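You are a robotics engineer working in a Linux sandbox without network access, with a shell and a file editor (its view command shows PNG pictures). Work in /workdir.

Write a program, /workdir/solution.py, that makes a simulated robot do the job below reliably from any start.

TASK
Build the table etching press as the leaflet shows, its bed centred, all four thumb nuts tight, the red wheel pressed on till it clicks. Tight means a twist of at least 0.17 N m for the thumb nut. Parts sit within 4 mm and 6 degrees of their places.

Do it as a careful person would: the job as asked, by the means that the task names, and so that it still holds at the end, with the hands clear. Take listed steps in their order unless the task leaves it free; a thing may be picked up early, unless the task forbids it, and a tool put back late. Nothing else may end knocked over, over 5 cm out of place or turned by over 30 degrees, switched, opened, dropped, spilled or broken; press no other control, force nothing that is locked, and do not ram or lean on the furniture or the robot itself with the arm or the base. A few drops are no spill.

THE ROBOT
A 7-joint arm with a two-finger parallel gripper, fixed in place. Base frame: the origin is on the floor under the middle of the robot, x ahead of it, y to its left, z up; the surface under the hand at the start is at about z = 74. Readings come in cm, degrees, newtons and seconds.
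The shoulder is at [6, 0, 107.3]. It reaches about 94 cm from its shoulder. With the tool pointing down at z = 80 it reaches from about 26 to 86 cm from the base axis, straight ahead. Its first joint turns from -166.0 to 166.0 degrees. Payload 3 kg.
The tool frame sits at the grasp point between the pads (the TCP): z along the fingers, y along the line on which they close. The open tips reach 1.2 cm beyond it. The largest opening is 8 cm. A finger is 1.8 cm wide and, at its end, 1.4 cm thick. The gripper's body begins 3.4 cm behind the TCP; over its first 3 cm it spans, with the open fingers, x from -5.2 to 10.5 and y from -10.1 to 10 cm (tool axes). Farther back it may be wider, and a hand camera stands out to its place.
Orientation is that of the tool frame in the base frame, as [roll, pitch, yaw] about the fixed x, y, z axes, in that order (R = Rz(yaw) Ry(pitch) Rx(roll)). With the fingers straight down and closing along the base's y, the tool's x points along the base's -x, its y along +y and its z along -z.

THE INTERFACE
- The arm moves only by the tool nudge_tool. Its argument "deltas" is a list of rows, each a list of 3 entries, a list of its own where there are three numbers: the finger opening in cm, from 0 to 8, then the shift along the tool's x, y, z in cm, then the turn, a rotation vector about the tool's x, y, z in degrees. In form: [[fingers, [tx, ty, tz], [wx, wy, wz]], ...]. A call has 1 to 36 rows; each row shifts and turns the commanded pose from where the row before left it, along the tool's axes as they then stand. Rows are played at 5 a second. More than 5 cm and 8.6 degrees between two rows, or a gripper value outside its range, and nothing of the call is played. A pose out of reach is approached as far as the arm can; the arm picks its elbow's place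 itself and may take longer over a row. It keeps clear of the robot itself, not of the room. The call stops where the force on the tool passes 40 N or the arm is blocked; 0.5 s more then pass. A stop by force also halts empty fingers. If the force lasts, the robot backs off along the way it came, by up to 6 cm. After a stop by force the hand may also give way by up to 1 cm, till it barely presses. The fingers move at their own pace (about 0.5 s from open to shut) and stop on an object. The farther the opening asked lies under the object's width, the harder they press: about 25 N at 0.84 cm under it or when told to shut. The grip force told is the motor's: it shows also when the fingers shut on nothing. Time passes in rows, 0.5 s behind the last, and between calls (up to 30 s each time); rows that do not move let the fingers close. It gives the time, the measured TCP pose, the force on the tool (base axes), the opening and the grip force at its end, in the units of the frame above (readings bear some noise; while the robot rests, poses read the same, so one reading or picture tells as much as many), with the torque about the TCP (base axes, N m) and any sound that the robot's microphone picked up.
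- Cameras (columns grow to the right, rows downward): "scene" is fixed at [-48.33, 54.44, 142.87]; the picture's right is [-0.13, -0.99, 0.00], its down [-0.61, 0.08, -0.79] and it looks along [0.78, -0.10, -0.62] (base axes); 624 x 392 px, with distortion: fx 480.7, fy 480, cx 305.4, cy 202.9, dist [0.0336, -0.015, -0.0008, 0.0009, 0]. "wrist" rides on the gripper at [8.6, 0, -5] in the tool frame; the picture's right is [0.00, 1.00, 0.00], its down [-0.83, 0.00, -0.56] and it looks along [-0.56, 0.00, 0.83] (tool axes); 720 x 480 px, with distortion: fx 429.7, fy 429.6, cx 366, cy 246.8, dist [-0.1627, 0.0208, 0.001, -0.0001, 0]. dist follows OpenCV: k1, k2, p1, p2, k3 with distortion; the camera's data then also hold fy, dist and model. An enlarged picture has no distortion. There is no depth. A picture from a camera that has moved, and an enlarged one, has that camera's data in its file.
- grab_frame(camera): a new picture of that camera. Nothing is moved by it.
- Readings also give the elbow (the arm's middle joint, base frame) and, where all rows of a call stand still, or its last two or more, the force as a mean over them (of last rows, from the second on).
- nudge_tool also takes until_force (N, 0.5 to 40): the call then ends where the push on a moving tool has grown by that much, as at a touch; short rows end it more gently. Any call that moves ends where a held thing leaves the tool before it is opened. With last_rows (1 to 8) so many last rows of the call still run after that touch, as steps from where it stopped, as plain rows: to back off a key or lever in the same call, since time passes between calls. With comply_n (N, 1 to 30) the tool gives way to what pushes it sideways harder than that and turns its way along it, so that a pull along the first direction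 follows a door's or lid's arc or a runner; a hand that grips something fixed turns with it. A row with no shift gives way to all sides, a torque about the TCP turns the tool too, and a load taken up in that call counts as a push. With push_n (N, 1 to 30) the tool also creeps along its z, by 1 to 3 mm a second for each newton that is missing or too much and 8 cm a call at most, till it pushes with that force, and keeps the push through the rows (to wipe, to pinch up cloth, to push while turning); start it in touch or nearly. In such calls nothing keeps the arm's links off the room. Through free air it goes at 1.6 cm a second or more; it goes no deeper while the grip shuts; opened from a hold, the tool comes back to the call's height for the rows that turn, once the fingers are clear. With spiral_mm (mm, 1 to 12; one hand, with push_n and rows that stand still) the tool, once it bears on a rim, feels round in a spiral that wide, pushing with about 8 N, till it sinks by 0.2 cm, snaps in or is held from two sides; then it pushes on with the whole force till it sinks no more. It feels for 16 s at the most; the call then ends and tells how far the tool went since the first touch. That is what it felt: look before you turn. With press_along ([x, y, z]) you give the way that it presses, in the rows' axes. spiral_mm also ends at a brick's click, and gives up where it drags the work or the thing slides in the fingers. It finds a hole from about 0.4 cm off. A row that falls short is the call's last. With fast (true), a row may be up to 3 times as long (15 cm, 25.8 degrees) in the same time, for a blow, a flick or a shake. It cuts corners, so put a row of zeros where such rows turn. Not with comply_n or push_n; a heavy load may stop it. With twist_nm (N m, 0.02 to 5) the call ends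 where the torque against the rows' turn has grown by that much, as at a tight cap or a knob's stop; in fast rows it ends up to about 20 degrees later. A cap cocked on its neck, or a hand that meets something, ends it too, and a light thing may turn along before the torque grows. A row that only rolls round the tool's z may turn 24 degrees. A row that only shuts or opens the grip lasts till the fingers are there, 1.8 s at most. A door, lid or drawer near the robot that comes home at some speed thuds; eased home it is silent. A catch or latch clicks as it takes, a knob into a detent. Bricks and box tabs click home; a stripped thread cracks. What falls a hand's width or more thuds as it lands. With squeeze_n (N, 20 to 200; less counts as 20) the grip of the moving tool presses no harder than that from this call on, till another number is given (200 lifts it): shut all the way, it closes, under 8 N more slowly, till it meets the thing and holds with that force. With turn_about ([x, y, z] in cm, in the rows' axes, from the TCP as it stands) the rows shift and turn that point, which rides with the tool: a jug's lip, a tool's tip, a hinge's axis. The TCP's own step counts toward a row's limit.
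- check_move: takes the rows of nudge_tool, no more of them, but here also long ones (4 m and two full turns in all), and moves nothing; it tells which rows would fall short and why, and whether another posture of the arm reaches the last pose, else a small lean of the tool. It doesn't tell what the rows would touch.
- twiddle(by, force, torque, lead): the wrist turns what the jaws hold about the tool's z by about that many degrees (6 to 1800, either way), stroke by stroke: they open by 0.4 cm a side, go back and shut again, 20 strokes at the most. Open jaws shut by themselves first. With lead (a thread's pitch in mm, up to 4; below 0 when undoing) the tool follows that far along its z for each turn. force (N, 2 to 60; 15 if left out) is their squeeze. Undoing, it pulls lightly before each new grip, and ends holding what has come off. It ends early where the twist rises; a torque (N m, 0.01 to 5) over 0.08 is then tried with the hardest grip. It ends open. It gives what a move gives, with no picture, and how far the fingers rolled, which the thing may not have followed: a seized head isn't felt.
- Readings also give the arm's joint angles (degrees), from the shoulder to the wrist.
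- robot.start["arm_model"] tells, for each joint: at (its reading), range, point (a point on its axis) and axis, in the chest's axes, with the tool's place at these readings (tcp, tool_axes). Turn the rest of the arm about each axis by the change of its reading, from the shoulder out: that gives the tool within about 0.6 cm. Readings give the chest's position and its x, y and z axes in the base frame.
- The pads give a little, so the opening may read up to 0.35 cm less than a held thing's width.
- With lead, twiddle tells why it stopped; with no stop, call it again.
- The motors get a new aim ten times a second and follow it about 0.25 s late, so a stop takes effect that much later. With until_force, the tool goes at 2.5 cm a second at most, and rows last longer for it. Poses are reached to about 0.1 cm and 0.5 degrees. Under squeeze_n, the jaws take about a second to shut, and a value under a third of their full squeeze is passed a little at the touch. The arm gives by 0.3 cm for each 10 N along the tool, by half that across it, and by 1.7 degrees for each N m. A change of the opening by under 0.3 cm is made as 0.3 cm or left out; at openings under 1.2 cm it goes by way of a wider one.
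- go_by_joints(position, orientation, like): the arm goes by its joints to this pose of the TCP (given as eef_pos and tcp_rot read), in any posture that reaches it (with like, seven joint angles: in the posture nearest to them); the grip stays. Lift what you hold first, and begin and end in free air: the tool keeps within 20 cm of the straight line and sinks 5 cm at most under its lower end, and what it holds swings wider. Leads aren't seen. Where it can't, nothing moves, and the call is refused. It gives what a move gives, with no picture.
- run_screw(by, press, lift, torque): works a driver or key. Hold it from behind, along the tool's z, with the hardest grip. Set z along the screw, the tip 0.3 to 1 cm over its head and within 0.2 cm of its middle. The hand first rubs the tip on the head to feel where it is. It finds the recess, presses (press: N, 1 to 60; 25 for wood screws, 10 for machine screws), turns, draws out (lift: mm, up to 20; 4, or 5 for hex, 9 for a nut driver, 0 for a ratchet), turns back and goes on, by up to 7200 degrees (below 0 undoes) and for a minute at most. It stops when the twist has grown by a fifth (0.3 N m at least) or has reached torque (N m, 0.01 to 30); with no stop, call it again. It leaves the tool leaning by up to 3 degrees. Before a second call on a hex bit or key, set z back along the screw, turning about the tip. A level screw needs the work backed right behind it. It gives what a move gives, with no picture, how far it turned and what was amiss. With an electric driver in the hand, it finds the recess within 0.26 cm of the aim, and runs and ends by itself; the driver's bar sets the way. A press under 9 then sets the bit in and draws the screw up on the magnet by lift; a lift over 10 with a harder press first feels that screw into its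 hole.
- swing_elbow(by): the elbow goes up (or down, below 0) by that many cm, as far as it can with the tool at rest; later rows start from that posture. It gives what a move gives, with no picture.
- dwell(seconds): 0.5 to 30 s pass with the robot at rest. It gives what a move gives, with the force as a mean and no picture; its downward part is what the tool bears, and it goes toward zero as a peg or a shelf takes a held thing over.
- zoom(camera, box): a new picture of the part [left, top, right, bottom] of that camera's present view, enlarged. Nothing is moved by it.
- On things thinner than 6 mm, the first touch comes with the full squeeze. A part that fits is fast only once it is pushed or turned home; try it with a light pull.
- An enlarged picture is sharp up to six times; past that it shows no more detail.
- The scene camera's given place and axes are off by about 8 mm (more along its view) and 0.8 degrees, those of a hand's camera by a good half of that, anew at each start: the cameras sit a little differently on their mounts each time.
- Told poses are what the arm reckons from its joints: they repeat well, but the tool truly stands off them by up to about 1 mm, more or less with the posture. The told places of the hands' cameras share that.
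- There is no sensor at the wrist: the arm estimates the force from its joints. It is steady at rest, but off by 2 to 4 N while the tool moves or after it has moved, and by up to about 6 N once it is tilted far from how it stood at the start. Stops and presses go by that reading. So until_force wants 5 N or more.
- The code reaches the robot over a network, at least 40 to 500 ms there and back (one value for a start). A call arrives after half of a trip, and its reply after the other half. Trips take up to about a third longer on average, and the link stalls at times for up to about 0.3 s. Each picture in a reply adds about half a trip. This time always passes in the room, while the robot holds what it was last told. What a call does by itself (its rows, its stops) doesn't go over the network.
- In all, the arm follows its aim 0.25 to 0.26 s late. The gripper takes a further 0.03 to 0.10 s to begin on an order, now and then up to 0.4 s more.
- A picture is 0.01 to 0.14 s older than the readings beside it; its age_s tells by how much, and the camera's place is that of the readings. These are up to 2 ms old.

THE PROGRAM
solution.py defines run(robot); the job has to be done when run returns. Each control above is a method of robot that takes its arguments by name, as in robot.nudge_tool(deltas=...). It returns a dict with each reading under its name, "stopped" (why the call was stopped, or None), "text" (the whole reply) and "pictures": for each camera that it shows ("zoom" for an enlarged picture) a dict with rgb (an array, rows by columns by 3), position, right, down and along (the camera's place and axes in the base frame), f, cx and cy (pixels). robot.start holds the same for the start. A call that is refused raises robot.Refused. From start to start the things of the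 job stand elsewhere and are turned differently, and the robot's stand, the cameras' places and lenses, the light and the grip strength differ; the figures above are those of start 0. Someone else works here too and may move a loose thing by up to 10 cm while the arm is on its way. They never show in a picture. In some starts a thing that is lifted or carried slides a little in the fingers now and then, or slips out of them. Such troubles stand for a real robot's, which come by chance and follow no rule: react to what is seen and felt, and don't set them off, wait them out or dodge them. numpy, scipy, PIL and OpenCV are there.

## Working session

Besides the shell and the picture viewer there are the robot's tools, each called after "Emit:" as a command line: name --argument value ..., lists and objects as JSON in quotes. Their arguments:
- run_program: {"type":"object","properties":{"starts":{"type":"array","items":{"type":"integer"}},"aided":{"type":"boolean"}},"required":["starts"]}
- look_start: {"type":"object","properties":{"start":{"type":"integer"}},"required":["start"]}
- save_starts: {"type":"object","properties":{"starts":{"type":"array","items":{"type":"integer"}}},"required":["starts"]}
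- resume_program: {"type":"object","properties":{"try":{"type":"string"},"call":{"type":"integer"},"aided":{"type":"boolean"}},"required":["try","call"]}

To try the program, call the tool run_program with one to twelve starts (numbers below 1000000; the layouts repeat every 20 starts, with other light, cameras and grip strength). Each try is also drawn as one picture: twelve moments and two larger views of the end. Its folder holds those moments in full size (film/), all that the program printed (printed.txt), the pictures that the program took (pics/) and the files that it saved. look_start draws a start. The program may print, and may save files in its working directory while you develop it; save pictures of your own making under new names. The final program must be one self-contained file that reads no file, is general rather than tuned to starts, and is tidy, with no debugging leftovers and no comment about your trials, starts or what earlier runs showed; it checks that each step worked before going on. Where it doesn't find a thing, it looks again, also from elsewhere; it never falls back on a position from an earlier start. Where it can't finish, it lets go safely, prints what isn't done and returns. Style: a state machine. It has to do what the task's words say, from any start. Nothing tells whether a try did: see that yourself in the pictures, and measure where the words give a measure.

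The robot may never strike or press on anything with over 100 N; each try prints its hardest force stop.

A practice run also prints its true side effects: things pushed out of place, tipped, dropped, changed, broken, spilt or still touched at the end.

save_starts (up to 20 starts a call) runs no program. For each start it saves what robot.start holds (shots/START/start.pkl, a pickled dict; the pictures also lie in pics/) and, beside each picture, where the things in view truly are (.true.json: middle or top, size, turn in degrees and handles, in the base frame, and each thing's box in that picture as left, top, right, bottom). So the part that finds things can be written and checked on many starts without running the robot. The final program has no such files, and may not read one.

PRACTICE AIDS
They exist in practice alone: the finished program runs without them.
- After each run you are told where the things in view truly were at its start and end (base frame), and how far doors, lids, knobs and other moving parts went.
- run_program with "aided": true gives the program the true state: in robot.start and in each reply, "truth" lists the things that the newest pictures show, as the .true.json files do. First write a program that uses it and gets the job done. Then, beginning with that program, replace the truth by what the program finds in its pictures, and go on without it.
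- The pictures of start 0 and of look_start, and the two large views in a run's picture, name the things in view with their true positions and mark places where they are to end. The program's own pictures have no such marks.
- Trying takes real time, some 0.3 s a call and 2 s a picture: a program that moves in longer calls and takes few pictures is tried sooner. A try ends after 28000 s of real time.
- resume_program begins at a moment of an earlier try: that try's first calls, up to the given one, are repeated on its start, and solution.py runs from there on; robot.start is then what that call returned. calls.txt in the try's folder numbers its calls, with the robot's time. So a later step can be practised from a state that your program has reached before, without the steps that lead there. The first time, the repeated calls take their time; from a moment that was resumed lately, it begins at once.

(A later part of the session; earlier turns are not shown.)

Emit:
run_program --starts '[80,81,82,83,84,85,86,87,88,89]' --aided false

```text
start 80: the program ran to its end; ended at 1112 s after 631 calls; force stops 0; side effects: none; picture: runs/023_start80/film.png
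truly, at the start (base frame, cm): bronze lower bearing middle [2.6, 72.4, 75.0], turned 75.0 degrees; nylon upper bearing middle [0.3, 63.3, 75.2], turned 177.0 degrees; black yoke middle [13.4, 69.3, 76.2], turned 45.0 degrees; bronze lower bearing middle [13.0, 78.5, 75.5], turned 26.0 degrees; nylon upper bearing middle [28.3, 79.4, 75.8], turned 178.0 degrees; black yoke middle [20.5, 62.2, 76.2], turned 45.0 degrees; dark drive roller middle [26.9, 74.2, 76.5], turned -135.0 degrees; bright top roller middle [21.6, 70.4, 76.5], turned -134.0 degrees; press bed middle [59.6, 38.7, 76.7], turned 134.0 degrees; thumb nut middle [54.3, 15.7, 74.7], turned -43.0 degrees; thumb nut middle [58.4, 25.2, 74.7], turned 150.0 degrees; thumb nut middle [52.0, 21.6, 74.7], turned -8.0 degrees; thumb nut middle [40.4, 25.5, 74.7], turned -16.0 degrees; red hand wheel middle [34.8, 37.4, 77.5], turned 45.0 degrees; table press frame middle [35.7, 54.1, 80.4], turned -45.0 degrees; table press board middle [34.3, 52.7, 75.0], turned -45.0 degrees
truly, at the end (base frame, cm): bronze lower bearing middle [31.1, 58.8, 77.7], turned -45.0 degrees; nylon upper bearing middle [31.1, 58.8, 82.5], turned 135.0 degrees; black yoke middle [40.4, 49.4, 84.3], turned -45.0 degrees; bronze lower bearing middle [40.5, 49.4, 77.7], turned 135.0 degrees; nylon upper bearing middle [40.5, 49.4, 82.5], turned 135.0 degrees; black yoke middle [31.2, 58.8, 84.3], turned 135.0 degrees; dark drive roller middle [36.5, 53.5, 78.2], turned -135.0 degrees; bright top roller middle [35.6, 54.1, 82.0], turned 45.0 degrees; press bed middle [35.8, 54.1, 81.0], turned -46.0 degrees; thumb nut middle [42.3, 51.2, 85.4], turned -21.0 degrees; thumb nut middle [33.0, 60.6, 85.4], turned 164.0 degrees;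 thumb nut middle [29.3, 56.9, 85.4], turned 70.0 degrees; thumb nut middle [38.6, 47.6, 85.4], turned -22.0 degrees; red hand wheel middle [42.7, 47.2, 78.2], turned 45.0 degrees; table press frame middle [35.8, 54.1, 80.4], turned -45.0 degrees; table press board middle [34.4, 52.7, 75.0], turned -45.0 degrees
Setback: the nylon bearing did not go in
Setback: the nylon bearing did not go in
Setback: the nylon bearing did not go in
The press is built.

start 81: the program ran to its end; ended at 1079 s after 598 calls; force stops 0; side effects: none; picture: runs/023_start81/film.png
truly, at the start (base frame, cm): bronze lower bearing middle [14.5, 52.0, 75.9], turned -45.0 degrees; nylon upper bearing middle [18.9, 40.9, 75.8], turned -78.0 degrees; black yoke middle [20.5, 55.2, 76.2], turned 45.0 degrees; bronze lower bearing middle [18.4, 48.1, 75.9], turned -45.0 degrees; nylon upper bearing middle [26.3, 32.3, 75.8], turned -19.0 degrees; black yoke middle [27.6, 48.1, 76.2], turned 45.0 degrees; dark drive roller middle [34.0, 60.0, 76.5], turned -135.0 degrees; bright top roller middle [28.6, 56.2, 76.5], turned -134.0 degrees; press bed middle [60.2, 31.1, 77.0], turned -32.0 degrees; thumb nut middle [59.6, 1.9, 74.7], turned 24.0 degrees; thumb nut middle [62.2, 8.9, 74.7], turned -32.0 degrees; thumb nut middle [60.1, 16.4, 75.6], turned 108.0 degrees; thumb nut middle [68.1, 24.0, 75.6], turned -45.0 degrees; red hand wheel middle [41.9, 23.3, 77.5], turned 45.0 degrees; table press frame middle [42.8, 40.0, 80.4], turned -45.0 degrees; table press board middle [41.4, 38.5, 75.0], turned -45.0 degrees
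truly, at the end (base frame, cm): bronze lower bearing middle [38.1, 44.7, 77.7], turned -45.0 degrees; nylon upper bearing middle [38.2, 44.6, 82.5], turned -45.0 degrees; black yoke middle [47.5, 35.3, 84.3], turned -45.0 degrees; bronze lower bearing middle [47.5, 35.3, 77.7], turned -45.0 degrees; nylon upper bearing middle [47.5, 35.3, 82.5], turned -45.0 degrees; black yoke middle [38.2, 44.6, 84.3], turned 135.0 degrees; dark drive roller middle [43.5, 39.4, 78.2], turned -135.0 degrees; bright top roller middle [42.8, 39.9, 82.0], turned 45.0 degrees; press bed middle [42.8, 40.0, 81.0], turned 135.0 degrees; thumb nut middle [36.3, 42.8, 85.4], turned 32.0 degrees; thumb nut middle [49.3, 37.1, 85.4], turned 0.0 degrees; thumb nut middle [40.0, 46.5, 85.4], turned 89.0 degrees; thumb nut middle [45.7, 33.4, 85.4], turned 176.0 degrees; red hand wheel middle [49.8, 33.1, 78.2], turned 45.0 degrees; table press frame middle [42.8, 39.9, 80.4], turned -45.0 degrees; table press board middle [41.4, 38.5, 75.0], turned -45.0 degrees
Setback: a move was stopped: stopped in row 5: the held thing left the tool; the commanded pose is now the measured one
The bed is not where it was; looking for it.
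Setback: a move was stopped: stopped in row 1: the held thing left the tool; the commanded pose is now the measured one
The thumb nut is not where it was; looking for it.
Setback: a move was stopped: stopped in row 5: the held thing left the tool; the commanded pose is now the measured one
The thumb nut is not where it was; looking for it.
The press is built.

start 82: the program ran to its end; ended at 1265 s after 587 calls; force stops 0; side effects: none; picture: runs/023_start82/film.png
truly, at the start (base frame, cm): bronze lower bearing middle [14.6, 61.1, 75.0], turned -127.0 degrees; nylon upper bearing middle [16.8, 47.5, 75.2], turned 65.0 degrees; black yoke middle [24.0, 58.7, 76.2], turned 45.0 degrees; bronze lower bearing middle [17.1, 65.7, 75.0], turned -54.0 degrees; nylon upper bearing middle [48.5, 58.4, 75.8], turned 134.0 degrees; black yoke middle [31.1, 51.6, 76.2], turned 45.0 degrees; dark drive roller middle [37.5, 63.6, 76.5], turned -135.0 degrees; bright top roller middle [32.2, 59.8, 76.5], turned -134.0 degrees; press bed middle [59.4, 27.6, 77.1], turned -45.0 degrees; thumb nut middle [57.1, 7.7, 74.7], turned -100.0 degrees; thumb nut middle [68.1, 22.4, 75.6], turned 101.0 degrees; thumb nut middle [63.5, 13.2, 74.7], turned -91.0 degrees; thumb nut middle [75.8, 26.1, 74.9], turned -129.0 degrees; red hand wheel middle [45.5, 26.8, 77.5], turned 45.0 degrees; table press frame middle [46.3, 43.5, 80.4], turned -45.0 degrees; table press board middle [44.9, 42.1, 75.0], turned -45.0 degrees
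truly, at the end (base frame, cm): bronze lower bearing middle [51.1, 38.8, 77.7], turned 135.0 degrees; nylon upper bearing middle [51.1, 38.8, 82.5], turned -45.0 degrees; black yoke middle [51.1, 38.9, 84.3], turned -45.0 degrees; bronze lower bearing middle [41.7, 48.2, 77.7], turned -45.0 degrees; nylon upper bearing middle [41.7, 48.2, 82.5], turned -45.0 degrees; black yoke middle [41.8, 48.2, 84.3], turned 135.0 degrees; dark drive roller middle [47.1, 42.9, 78.2], turned -135.0 degrees; bright top roller middle [46.4, 43.4, 82.0], turned 45.0 degrees; press bed middle [46.4, 43.5, 81.0], turned 135.0 degrees; thumb nut middle [39.9, 46.3, 85.4], turned -83.0 degrees; thumb nut middle [52.9, 40.6, 85.4], turned 115.0 degrees; thumb nut middle [43.6, 50.0, 85.4], turned -42.0 degrees; thumb nut middle [49.2, 37.0, 85.4], turned 99.0 degrees; red hand wheel middle [53.4, 36.6, 78.2], turned 45.0 degrees; table press frame middle [46.4, 43.5, 80.4], turned -45.0 degrees; table press board middle [45.0, 42.1, 75.0], turned -45.0 degrees
Setback: a move was stopped: stopped in row 4: the held thing left the tool; the commanded pose is now the measured one
The thumb nut is not where it was; looking for it.
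Setback: the fingers met something
The press is built.

start 83: the program ran to its end; ended at 1053 s after 581 calls; force stops 0; side effects: none; picture: runs/023_start83/film.png
truly, at the start (base frame, cm): bronze lower bearing middle [65.0, 49.2, 75.0], turned 44.0 degrees; nylon upper bearing middle [59.8, 29.9, 76.1], turned -34.0 degrees; black yoke middle [68.5, 39.5, 76.2], turned 0.0 degrees; bronze lower bearing middle [73.6, 46.7, 75.4], turned -116.0 degrees; nylon upper bearing middle [56.5, 11.9, 75.8], turned -66.0 degrees; black yoke middle [68.5, 29.5, 76.2], turned 0.0 degrees; dark drive roller middle [81.5, 33.4, 76.5], turned 180.0 degrees; bright top roller middle [75.0, 34.5, 76.5], turned -179.0 degrees; press bed middle [71.5, -7.5, 77.1], turned -90.0 degrees; thumb nut middle [58.2, -7.7, 75.6], turned -30.0 degrees; thumb nut middle [62.1, -16.5, 75.6], turned -132.0 degrees; thumb nut middle [73.0, -17.7, 75.6], turned -164.0 degrees; thumb nut middle [80.1, -16.2, 75.6], turned -90.0 degrees; red hand wheel middle [61.1, 1.8, 77.5], turned 0.0 degrees
truly, at the end (base frame, cm): bronze lower bearing middle [73.6, 6.5, 77.7], turned 90.0 degrees; nylon upper bearing middle [73.6, 19.7, 82.5], turned -90.0 degrees; black yoke middle [73.6, 6.5, 84.3], turned -90.0 degrees; bronze lower bearing middle [73.6, 19.7, 77.7], turned 90.0 degrees; nylon upper bearing middle [73.5, 6.5, 82.5], turned -90.0 degrees; black yoke middle [73.7, 19.7, 84.3], turned 90.0 degrees; dark drive roller middle [73.6, 12.2, 78.2], turned 180.0 degrees; bright top roller middle [73.5, 13.0, 82.0], turned 0.0 degrees; press bed middle [73.6, 13.0, 81.0], turned 90.0 degrees; thumb nut middle [70.9, 6.4, 85.4], turned -57.0 degrees; thumb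 nut middle [76.2, 19.6, 85.4], turned -123.0 degrees; thumb nut middle [71.0, 19.6, 85.4], turned -158.0 degrees; thumb nut middle [76.1, 6.4, 85.4], turned -93.0 degrees; red hand wheel middle [73.6, 3.3, 78.2], turned 0.0 degrees; table press frame middle [73.6, 13.0, 80.4], turned -90.0 degrees; table press board middle [71.6, 13.0, 75.0], turned -90.0 degrees
The press is built.

start 84: the program ran to its end; ended at 1054 s after 597 calls; force stops 0; side effects: none; picture: runs/023_start84/film.png
truly, at the start (base frame, cm): bronze lower bearing middle [18.0, 62.6, 75.9], turned -45.0 degrees; nylon upper bearing middle [12.8, 60.6, 75.8], turned -180.0 degrees; black yoke middle [24.0, 65.8, 76.2], turned 45.0 degrees; bronze lower bearing middle [15.2, 70.7, 75.0], turned -73.0 degrees; nylon upper bearing middle [23.2, 45.0, 75.2], turned -151.0 degrees; black yoke middle [31.1, 58.7, 76.2], turned 45.0 degrees; dark drive roller middle [37.5, 70.6, 76.5], turned -135.0 degrees; bright top roller middle [32.2, 66.8, 76.5], turned -134.0 degrees; press bed middle [59.4, 34.6, 77.1], turned -45.0 degrees; thumb nut middle [46.9, 24.3, 74.7], turned 40.0 degrees; thumb nut middle [63.5, 23.1, 75.6], turned 51.0 degrees; thumb nut middle [65.6, 27.4, 75.6], turned -125.0 degrees; thumb nut middle [51.3, 19.6, 74.7], turned 40.0 degrees; red hand wheel middle [45.5, 33.9, 77.5], turned 45.0 degrees; table press frame middle [46.3, 50.6, 80.4], turned -45.0 degrees; table press board middle [44.9, 49.1, 75.0], turned -45.0 degrees
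truly, at the end (base frame, cm): bronze lower bearing middle [41.8, 55.4, 77.7], turned -45.0 degrees; nylon upper bearing middle [41.8, 55.3, 82.5], turned 135.0 degrees; black yoke middle [51.1, 46.1, 84.3], turned -45.0 degrees; bronze lower bearing middle [51.1, 46.0, 77.7], turned -45.0 degrees; nylon upper bearing middle [51.1, 46.0, 82.5], turned 135.0 degrees; black yoke middle [41.8, 55.3, 84.3], turned 135.0 degrees; dark drive roller middle [47.1, 50.0, 78.2], turned -135.0 degrees; bright top roller middle [46.4, 50.6, 82.0], turned 45.0 degrees; press bed middle [46.4, 50.6, 81.0], turned 135.0 degrees; thumb nut middle [39.9, 53.5, 85.4], turned 16.0 degrees; thumb nut middle [52.9, 47.8, 85.4], turned 71.0 degrees; thumb nut middle [43.6, 57.2, 85.4], turned -116.0 degrees; thumb nut middle [49.2, 44.1, 85.4], turned 36.0 degrees; red hand wheel middle [53.3, 43.7, 78.2], turned 45.0 degrees; table press frame middle [46.4, 50.6, 80.4], turned -45.0 degrees; table press board middle [45.0, 49.2, 75.0], turned -45.0 degrees
Setback: a move was stopped: stopped in row 4: the held thing left the tool; the commanded pose is now the measured one
The bronze bearing is not where it was; looking for it.
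The nylon bearing is not where it was; looking for it.
The press is built.

start 85: the program ran to its end; ended at 1080 s after 592 calls; force stops 0; side effects: none; picture: runs/023_start85/film.png
truly, at the start (base frame, cm): bronze lower bearing middle [19.0, 74.5, 75.0], turned -42.0 degrees; nylon upper bearing middle [19.9, 50.7, 75.2], turned -100.0 degrees; black yoke middle [24.0, 65.8, 76.2], turned 45.0 degrees; bronze lower bearing middle [19.8, 64.2, 75.9], turned -62.0 degrees; nylon upper bearing middle [50.4, 62.0, 76.1], turned -12.0 degrees; black yoke middle [31.1, 58.7, 76.2], turned 45.0 degrees; dark drive roller middle [37.5, 70.6, 76.5], turned -135.0 degrees; bright top roller middle [32.2, 66.8, 76.5], turned -134.0 degrees; press bed middle [59.4, 34.6, 77.1], turned -45.0 degrees; thumb nut middle [46.8, 25.2, 74.7], turned -109.0 degrees; thumb nut middle [70.8, 23.8, 74.7], turned 45.0 degrees; thumb nut middle [61.9, 25.0, 75.6], turned 161.0 degrees; thumb nut middle [59.5, 11.9, 74.7], turned -145.0 degrees; red hand wheel middle [45.5, 33.9, 77.5], turned 45.0 degrees
truly, at the end (base frame, cm): bronze lower bearing middle [41.8, 55.3, 77.7], turned -45.0 degrees; nylon upper bearing middle [41.7, 55.3, 82.5], turned -45.0 degrees; black yoke middle [51.1, 45.9, 84.3], turned -45.0 degrees; bronze lower bearing middle [51.1, 45.9, 77.7], turned -45.0 degrees; nylon upper bearing middle [51.0, 45.9, 82.5], turned -45.0 degrees; black yoke middle [41.8, 55.3, 84.3], turned 135.0 degrees; dark drive roller middle [47.1, 50.0, 78.2], turned -135.0 degrees; bright top roller middle [46.4, 50.5, 82.0], turned 45.0 degrees; press bed middle [46.5, 50.6, 81.0], turned 135.0 degrees; thumb nut middle [49.2, 44.0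, 85.4], turned -136.0 degrees; thumb nut middle [52.9, 47.7, 85.4], turned 34.0 degrees; thumb nut middle [43.6, 57.1, 85.4], turned 145.0 degrees; thumb nut middle [39.9, 53.4, 85.4], turned -154.0 degrees; red hand wheel middle [53.3, 43.7, 78.2], turned 45.0 degrees; table press frame middle [46.4, 50.6, 80.4], turned -45.0 degrees; table press board middle [45.0, 49.1, 75.0], turned -45.0 degrees
The press is built.

start 86: the program ran to its end; ended at 1011 s after 557 calls; force stops 0; side effects: none; picture: runs/023_start86/film.png
truly, at the start (base frame, cm): bronze lower bearing middle [0.4, 62.6, 75.0], turned -10.0 degrees; nylon upper bearing middle [-0.5, 50.4, 75.0], turned 157.0 degrees; black yoke middle [9.9, 58.7, 76.2], turned 45.0 degrees; bronze lower bearing middle [7.8, 51.6, 75.9], turned -45.0 degrees; nylon upper bearing middle [39.8, 56.7, 75.2], turned -77.0 degrees; black yoke middle [17.0, 51.6, 76.2], turned 45.0 degrees; dark drive roller middle [23.4, 63.6, 76.5], turned -135.0 degrees; bright top roller middle [18.0, 59.8, 76.5], turned -134.0 degrees; press bed middle [45.3, 27.6, 77.1], turned -45.0 degrees; thumb nut middle [33.5, 16.5, 74.7], turned 73.0 degrees; thumb nut middle [50.7, 12.5, 74.7], turned -51.0 degrees; thumb nut middle [53.9, 20.4, 75.6], turned -131.0 degrees; thumb nut middle [40.3, 12.2, 74.9], turned -154.0 degrees; red hand wheel middle [31.3, 26.8, 77.5], turned 45.0 degrees; table press frame middle [32.2, 43.5, 80.4], turned -45.0 degrees; table press board middle [30.8, 42.1, 75.0], turned -45.0 degrees
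truly, at the end (base frame, cm): bronze lower bearing middle [36.9, 38.9, 77.7], turned -46.0 degrees; nylon upper bearing middle [36.9, 38.9, 82.5], turned 135.0 degrees; black yoke middle [36.9, 38.9, 84.3], turned -45.0 degrees; bronze lower bearing middle [27.6, 48.3, 77.7], turned -45.0 degrees; nylon upper bearing middle [27.6, 48.2, 82.5], turned -45.0 degrees; black yoke middle [27.6, 48.2, 84.3], turned 135.0 degrees; dark drive roller middle [32.8, 42.9, 78.2], turned -135.0 degrees; bright top roller middle [32.2, 43.7, 82.0], turned -135.0 degrees; press bed middle [32.3, 43.5, 81.0], turned 135.0 degrees; thumb nut middle [38.7, 40.7, 85.4], turned 47.0 degrees; thumb nut middle [25.7, 46.4, 85.4], turned -9.0 degrees; thumb nut middle [29.4, 50.0, 85.4], turned -145.0 degrees; thumb nut middle [35.0, 37.0, 85.4], turned -132.0 degrees; red hand wheel middle [39.1, 36.6, 78.2], turned 45.0 degrees; table press frame middle [32.2, 43.5, 80.4], turned -45.0 degrees; table press board middle [30.8, 42.1, 75.0], turned -45.0 degrees
The press is built.

start 87: the program ran to its end; ended at 1258 s after 690 calls; force stops 0; side effects: none; picture: runs/023_start87/film.png
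truly, at the start (base frame, cm): bronze lower bearing middle [18.1, 59.6, 75.0], turned -127.0 degrees; nylon upper bearing middle [7.8, 49.1, 75.2], turned -30.0 degrees; black yoke middle [20.5, 48.1, 76.2], turned 45.0 degrees; bronze lower bearing middle [12.5, 53.1, 75.0], turned 66.0 degrees; nylon upper bearing middle [33.8, 18.2, 75.8], turned 126.0 degrees; black yoke middle [27.6, 41.0, 76.2], turned 45.0 degrees; dark drive roller middle [34.0, 53.0, 76.5], turned -135.0 degrees; bright top roller middle [28.6, 49.1, 76.5], turned -134.0 degrees; press bed middle [55.9, 17.0, 77.1], turned -45.0 degrees; thumb nut middle [41.8, 8.7, 74.7], turned -45.0 degrees; thumb nut middle [62.8, 6.4, 74.9], turned 134.0 degrees; thumb nut middle [59.2, 2.2, 75.2], turned -136.0 degrees; thumb nut middle [70.0, 13.4, 75.0], turned -73.0 degrees; red hand wheel middle [41.9, 16.2, 77.5], turned 45.0 degrees; table press frame middle [42.8, 32.9, 80.4], turned -45.0 degrees; table press board middle [41.4, 31.5, 75.0], turned -45.0 degrees
truly, at the end (base frame, cm): bronze lower bearing middle [47.5, 28.3, 77.7], turned 135.0 degrees; nylon upper bearing middle [38.2, 37.6, 82.5], turned -45.0 degrees; black yoke middle [47.5, 28.4, 84.3], turned -45.0 degrees; bronze lower bearing middle [38.2, 37.6, 77.7], turned -45.0 degrees; nylon upper bearing middle [47.5, 28.3, 82.5], turned 135.0 degrees; black yoke middle [38.3, 37.6, 84.3], turned -45.0 degrees; dark drive roller middle [43.5, 32.3, 78.2], turned -135.0 degrees; bright top roller middle [42.9, 32.8, 82.0], turned 45.0 degrees; press bed middle [43.0, 33.0, 81.0], turned -46.0 degrees; thumb nut middle [40.0, 39.4, 85.4], turned -70.0 degrees; thumb nut middle [49.4, 30.1, 85.4], turned 166.0 degrees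; thumb nut middle [45.7, 26.4, 85.4], turned -118.0 degrees; thumb nut middle [36.4, 35.7, 85.4], turned 138.0 degrees; red hand wheel middle [49.8, 26.0, 78.2], turned 45.0 degrees; table press frame middle [42.9, 32.9, 80.4], turned -45.0 degrees; table press board middle [41.4, 31.5, 75.0], turned -45.0 degrees
Setback: the fingers met something
The press is built.

start 88: the program ran to its end; ended at 1140 s after 570 calls; force stops 0; side effects: none; picture: runs/023_start88/film.png
truly, at the start (base frame, cm): bronze lower bearing middle [62.3, 38.6, 75.0], turned 122.0 degrees; nylon upper bearing middle [50.1, 23.2, 76.1], turned 31.0 degrees; black yoke middle [58.5, 29.5, 76.2], turned 0.0 degrees; bronze lower bearing middle [52.1, 37.0, 75.0], turned -119.0 degrees; nylon upper bearing middle [63.5, -9.1, 76.1], turned -139.0 degrees; black yoke middle [58.5, 19.5, 76.2], turned 0.0 degrees; dark drive roller middle [71.5, 23.4, 76.5], turned 180.0 degrees; bright top roller middle [65.0, 24.5, 76.5], turned -179.0 degrees; press bed middle [61.5, -17.5, 77.1], turned -90.0 degrees; thumb nut middle [48.6, -18.6, 75.6], turned 75.0 degrees; thumb nut middle [54.7, -30.1, 74.9], turned 139.0 degrees; thumb nut middle [59.9, -33.3, 74.7], turned -83.0 degrees; thumb nut middle [71.1, -30.6, 74.7], turned 176.0 degrees; red hand wheel middle [51.1, -8.2, 77.5], turned 0.0 degrees; table press frame middle [63.5, 3.0, 80.4], turned -90.0 degrees; table press board middle [61.5, 3.0, 75.0], turned -90.0 degrees
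truly, at the end (base frame, cm): bronze lower bearing middle [63.6, 9.7, 77.7], turned 90.0 degrees; nylon upper bearing middle [63.5, -3.6, 82.5], turned 90.0 degrees; black yoke middle [63.6, 9.7, 84.3], turned -90.0 degrees; bronze lower bearing middle [63.6, -3.6, 77.7], turned 90.0 degrees; nylon upper bearing middle [63.5, 9.6, 82.5], turned 90.0 degrees; black yoke middle [63.6, -3.6, 84.3], turned 90.0 degrees; dark drive roller middle [63.6, 2.1, 78.2], turned 180.0 degrees; bright top roller middle [63.6, 3.1, 82.0], turned 180.0 degrees; press bed middle [63.5, 3.0, 81.0], turned 90.0 degrees; thumb nut middle [66.1, 9.6, 85.4], turned 97.0 degrees; thumb nut middle [60.9, -3.6, 85.4], turned 172.0 degrees; thumb nut middle [60.9, 9.6, 85.4], turned -54.0 degrees; thumb nut middle [66.1, -3.6, 85.4], turned -99.0 degrees; red hand wheel middle [63.6, -6.8, 78.2], turned 0.0 degrees; table press frame middle [63.5, 3.0, 80.4], turned -90.0 degrees; table press board middle [61.5, 3.0, 75.0], turned -90.0 degrees
Setback: the fingers met something
Setback: the fingers met something
The press is built.

start 89: the program ran to its end; ended at 1021 s after 582 calls; force stops 0; side effects: none; picture: runs/023_start89/film.png
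truly, at the start (base frame, cm): bronze lower bearing middle [18.0, 55.5, 75.9], turned -45.0 degrees; nylon upper bearing middle [13.5, 67.5, 75.2], turned -172.0 degrees; black yoke middle [24.0, 58.7, 76.2], turned 45.0 degrees; bronze lower bearing middle [23.5, 53.9, 75.9], turned 27.0 degrees; nylon upper bearing middle [26.6, 40.3, 75.8], turned -105.0 degrees; black yoke middle [31.1, 51.6, 76.2], turned 45.0 degrees; dark drive roller middle [37.5, 63.6, 76.5], turned -135.0 degrees; bright top roller middle [32.2, 59.8, 76.5], turned -134.0 degrees; press bed middle [59.4, 27.6, 77.1], turned -45.0 degrees; thumb nut middle [46.7, 19.2, 75.2], turned 127.0 degrees; thumb nut middle [62.7, 12.0, 74.7], turned 20.0 degrees; thumb nut middle [69.2, 15.8, 74.7], turned 175.0 degrees; thumb nut middle [55.9, 12.2, 75.6], turned 73.0 degrees; red hand wheel middle [45.5, 26.8, 77.5], turned 45.0 degrees; table press frame middle [46.3, 43.5, 80.4], turned -45.0 degrees; table press board middle [44.9, 42.1, 75.0], turned -45.0 degrees
truly, at the end (base frame, cm): bronze lower bearing middle [41.6, 48.4, 77.7], turned -45.0 degrees; nylon upper bearing middle [41.6, 48.3, 82.5], turned 135.0 degrees; black yoke middle [41.7, 48.3, 84.3], turned -46.0 degrees; bronze lower bearing middle [51.0, 38.9, 77.7], turned 135.0 degrees; nylon upper bearing middle [50.9, 38.9, 82.5], turned -45.0 degrees; black yoke middle [51.0, 39.0, 84.3], turned 135.0 degrees; dark drive roller middle [46.9, 43.0, 78.2], turned -135.0 degrees; bright top roller middle [46.2, 43.6, 82.0], turned 45.0 degrees; press bed middle [46.4, 43.7, 81.0], turned 135.0 degrees; thumb nut middle [49.1, 37.1, 85.4], turned 55.0 degrees; thumb nut middle [43.5, 50.1, 85.4], turned 95.0 degrees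; thumb nut middle [52.8, 40.7, 85.4], turned -157.0 degrees; thumb nut middle [39.8, 46.5, 85.4], turned 89.0 degrees; red hand wheel middle [53.2, 36.7, 78.2], turned 45.0 degrees; table press frame middle [46.3, 43.6, 80.4], turned -45.0 degrees; table press board middle [44.9, 42.2, 75.0], turned -45.0 degrees
The press is built.
```

```bash
cd /workdir && ls runs/023_start80 && head -5 runs/023_start80/calls.txt | cut -c1-400 && tail -22 runs/023_start80/calls.txt | cut -c1-300; cat dev/nuts.sh; ls runs/023_start80/film
```

```text
calls.txt
film
film.png
pics
printed.txt
solution.py
1 0.1 s grab_frame
2 2.5 s go_by_joints
3 2.5 s zoom
4 4.0 s go_by_joints
5 4.0 s zoom
610 1086.6 s zoom
611 1088.0 s nudge_tool
612 1089.6 s nudge_tool
613 1092.1 s nudge_tool
614 1093.2 s nudge_tool
615 1093.3 s zoom
616 1094.1 s nudge_tool
617 1096.3 s nudge_tool
618 1096.3 s zoom
619 1097.2 s nudge_tool
620 1097.9 s nudge_tool
621 1098.7 s nudge_tool
622 1099.4 s nudge_tool
623 1100.2 s nudge_tool
624 1100.9 s nudge_tool
625 1102.3 s nudge_tool
626 1104.5 s nudge_tool
627 1105.5 s nudge_tool
628 1109.1 s go_by_joints
629 1109.1 s zoom
630 1110.6 s nudge_tool
631 1111.7 s nudge_tool
#!/bin/bash
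# nuts.sh RUNPREFIX : last readings before each nut's release
for r in /workdir/runs/$1*; do echo -n "$(basename $r): "; grep -o "\( 4:[-0-9./]*\)\{1,3\}== release" $r/log.txt | sed 's/ 4:/ /g; s/== release/ |/' | tr -d '\n'; echo; done
00_0s.png
01_30s.png
02_84s.png
03_125s.png
04_180s.png
05_255s.png
06_400s.png
07_552s.png
08_684s.png
09_805s.png
10_993s.png
11_1112s.png
```

View /workdir/runs/023_start80/film.png

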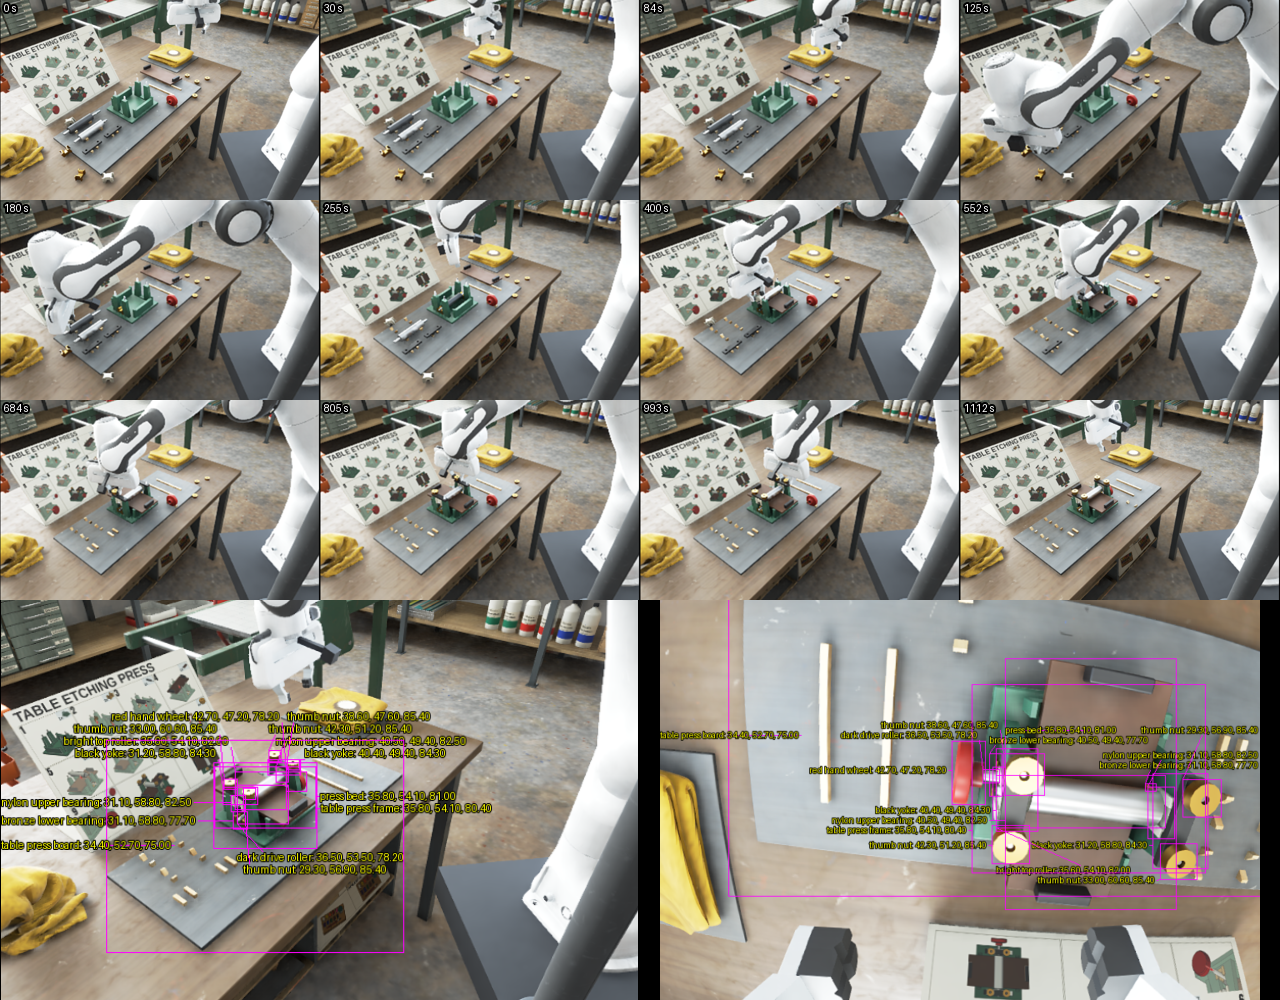

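View /workdir/runs/023_start81/film.png

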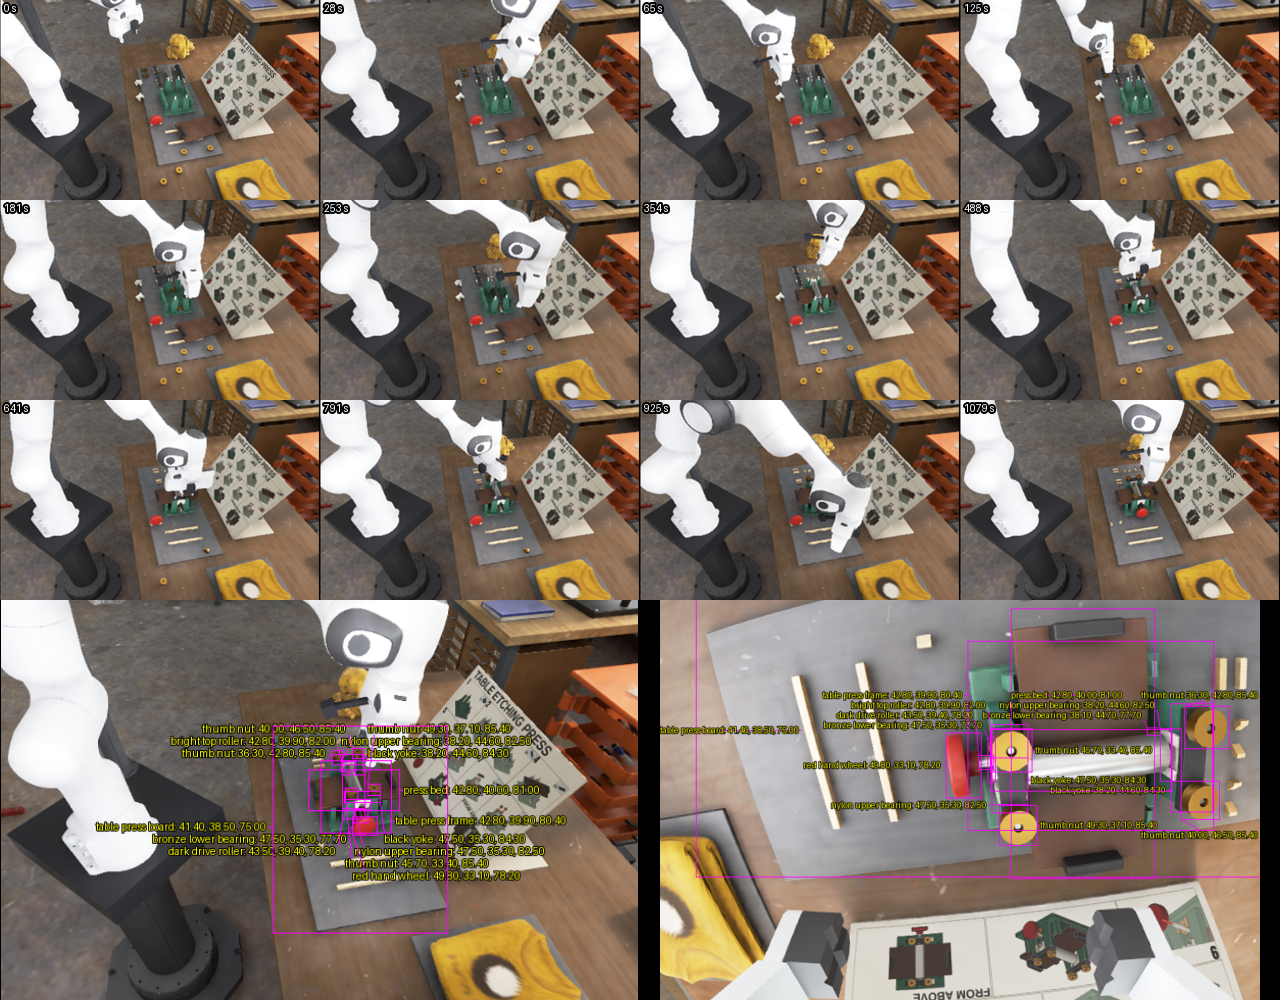

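```bash
cd /workdir && for s in 80 81 82 83 84 85 86 87 88 89; do cmp solution.py runs/023_start$s/solution.py || echo differs; done
cat > /tmp/m.py <<'E'
import numpy as np
# frame xy, yaw; bronze x2; nylon x2; yoke x2; drive; top; bed; nuts x4; wheel
D={
80:((35.8,54.1),-45,[(31.1,58.8),(40.5,49.4)],[(31.1,58.8),(40.5,49.4)],[(40.4,49.4),(31.2,58.8)],(36.5,53.5),(35.6,54.1),(35.8,54.1),[(42.3,51.2),(33.0,60.6),(29.3,56.9),(38.6,47.6)],(42.7,47.2)),
81:((42.8,39.9),-45,[(38.1,44.7),(47.5,35.3)],[(38.2,44.6),(47.5,35.3)],[(47.5,35.3),(38.2,44.6)],(43.5,39.4),(42.8,39.9),(42.8,40.0),[(36.3,42.8),(49.3,37.1),(40.0,46.5),(45.7,33.4)],(49.8,33.1)),
82:((46.4,43.5),-45,[(51.1,38.8),(41.7,48.2)],[(51.1,38.8),(41.7,48.2)],[(51.1,38.9),(41.8,48.2)],(47.1,42.9),(46.4,43.4),(46.4,43.5),[(39.9,46.3),(52.9,40.6),(43.6,50.0),(49.2,37.0)],(53.4,36.6)),
83:((73.6,13.0),-90,[(73.6,6.5),(73.6,19.7)],[(73.6,19.7),(73.5,6.5)],[(73.6,6.5),(73.7,19.7)],(73.6,12.2),(73.5,13.0),(73.6,13.0),[(70.9,6.4),(76.2,19.6),(71.0,19.6),(76.1,6.4)],(73.6,3.3)),
84:((46.4,50.6),-45,[(41.8,55.4),(51.1,46.0)],[(41.8,55.3),(51.1,46.0)],[(51.1,46.1),(41.8,55.3)],(47.1,50.0),(46.4,50.6),(46.4,50.6),[(39.9,53.5),(52.9,47.8),(43.6,57.2),(49.2,44.1)],(53.3,43.7)),
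85:((46.4,50.6),-45,[(41.8,55.3),(51.1,45.9)],[(41.7,55.3),(51.0,45.9)],[(51.1,45.9),(41.8,55.3)],(47.1,50.0),(46.4,50.5),(46.5,50.6),[(49.2,44.0),(52.9,47.7),(43.6,57.1),(39.9,53.4)],(53.3,43.7)),
86:((32.2,43.5),-45,[(36.9,38.9),(27.6,48.3)],[(36.9,38.9),(27.6,48.2)],[(36.9,38.9),(27.6,48.2)],(32.8,42.9),(32.2,43.7),(32.3,43.5),[(38.7,40.7),(25.7,46.4),(29.4,50.0),(35.0,37.0)],(39.1,36.6)),
87:((42.9,32.9),-45,[(47.5,28.3),(38.2,37.6)],[(38.2,37.6),(47.5,28.3)],[(47.5,28.4),(38.3,37.6)],(43.5,32.3),(42.9,32.8),(43.0,33.0),[(40.0,39.4),(49.4,30.1),(45.7,26.4),(36.4,35.7)],(49.8,26.0)),
88:((63.5,3.0),-90,[(63.6,9.7),(63.6,-3.6)],[(63.5,-3.6),(63.5,9.6)],[(63.6,9.7),(63.6,-3.6)],(63.6,2.1),(63.6,3.1),(63.5,3.0),[(66.1,9.6),(60.9,-3.6),(60.9,9.6),(66.1,-3.6)],(63.6,-6.8)),
89:((46.3,43.6),-45,[(41.6,48.4),(51.0,38.9)],[(41.6,48.3),(50.9,38.9)],[(41.7,48.3),(51.0,39.0)],(46.9,43.0),(46.2,43.6),(46.4,43.7),[(49.1,37.1),(43.5,50.1),(52.8,40.7),(39.8,46.5)],(53.2,36.7))}
for s,(f,yaw,br,ny,yo,dr,top,bed,nuts,wh) in D.items():
    a=np.radians(yaw);R=np.array([[np.cos(a),np.sin(a)],[-np.sin(a),np.cos(a)]])
    L=lambda p:R@(np.array(p)-f)
    e=[np.linalg.norm(np.abs(L(p))-(6.6,0)) for p in br+ny+yo]+[np.linalg.norm(np.abs(L(p))-(6.6,2.6)) for p in nuts]+[np.linalg.norm(L(top))]
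    print(s,'worst mm %.1f'%(10*max(e)),'bed mm %.1f'%(10*np.linalg.norm(L(bed))),'drive',L(dr).round(2),'wheel',L(wh).round(2))
from PIL import Image, ImageDraw
M=Image.new('RGB',(1600,1200//2))
for i,s in enumerate(range(82,90)):
    im=Image.open(f'runs/023_start{s}/film.png').convert('RGB').crop((660,600,1260,1000)).resize((400,267))
    ImageDraw.Draw(im).text((4,4),str(s),fill=(255,255,255))
    M.paste(im,(i%4*400,i//4*270))
M.crop((0,0,1600,540)).save('dev/ends_023.png')
E
python3 /tmp/m.py; cat runs/023_start8*/printed.txt | cut -c1-70 | sed 's/row [0-9]*/row n/' | sort | uniq -c
```

```text
80 worst mm 2.0 bed mm 0.0 drive [0.92 0.07] wheel [9.76 0.  ]
81 worst mm 1.4 bed mm 1.0 drive [0.85 0.14] wheel [9.76 0.14]
82 worst mm 1.0 bed mm 0.0 drive [0.92 0.07] wheel [9.83 0.07]
83 worst mm 1.4 bed mm 0.0 drive [ 0.8 -0. ] wheel [ 9.7 -0. ]
84 worst mm 1.7 bed mm 0.0 drive [0.92 0.07] wheel [ 9.76 -0.  ]
85 worst mm 1.0 bed mm 1.0 drive [0.92 0.07] wheel [ 9.76 -0.  ]
86 worst mm 2.0 bed mm 1.0 drive [ 0.85 -0.  ] wheel [ 9.76 -0.  ]
87 worst mm 1.8 bed mm 1.4 drive [ 0.85 -0.  ] wheel [ 9.76 -0.  ]
88 worst mm 1.4 bed mm 0.0 drive [0.9 0.1] wheel [9.8 0.1]
89 worst mm 1.4 bed mm 1.4 drive [ 0.85 -0.  ] wheel [9.76 0.  ]
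      5 Setback: a move was stopped: stopped in row n: the held thing left the
      4 Setback: the fingers met something
      3 Setback: the nylon bearing did not go in
      1 The bed is not where it was; looking for it.
      1 The bronze bearing is not where it was; looking for it.
      1 The nylon bearing is not where it was; looking for it.
     10 The press is built.
      3 The thumb nut is not where it was; looking for it.
```

View /workdir/dev/ends_023.png

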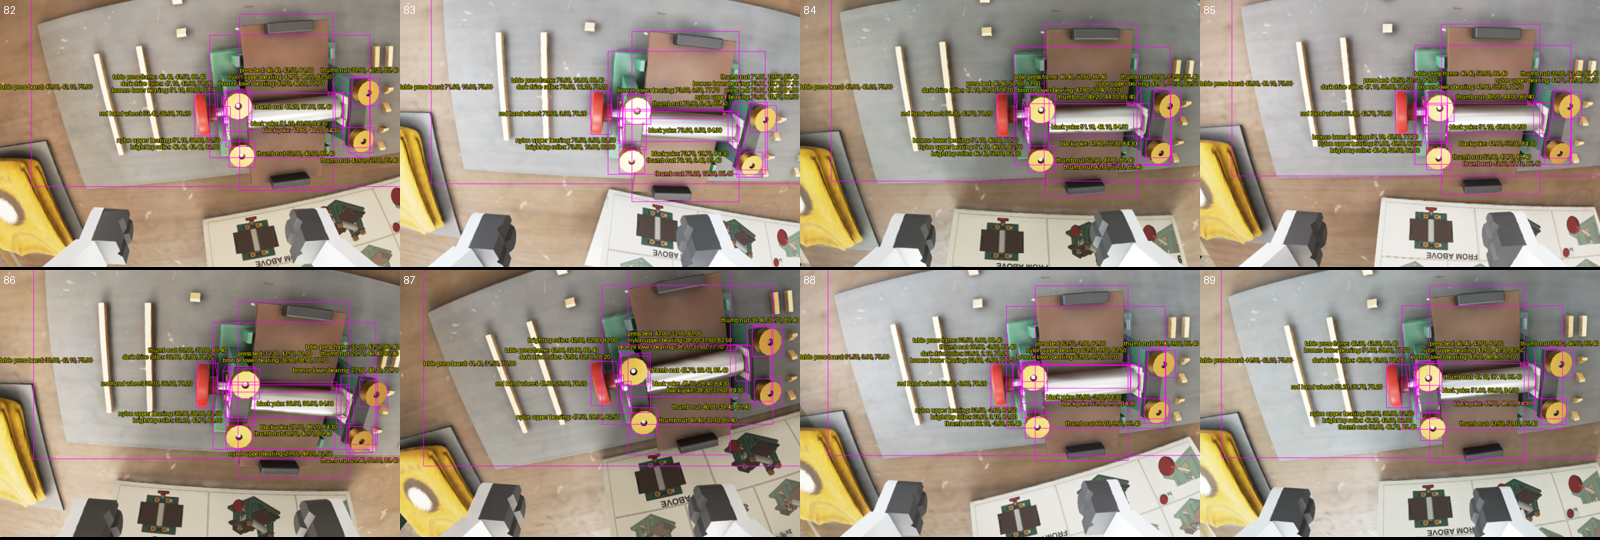

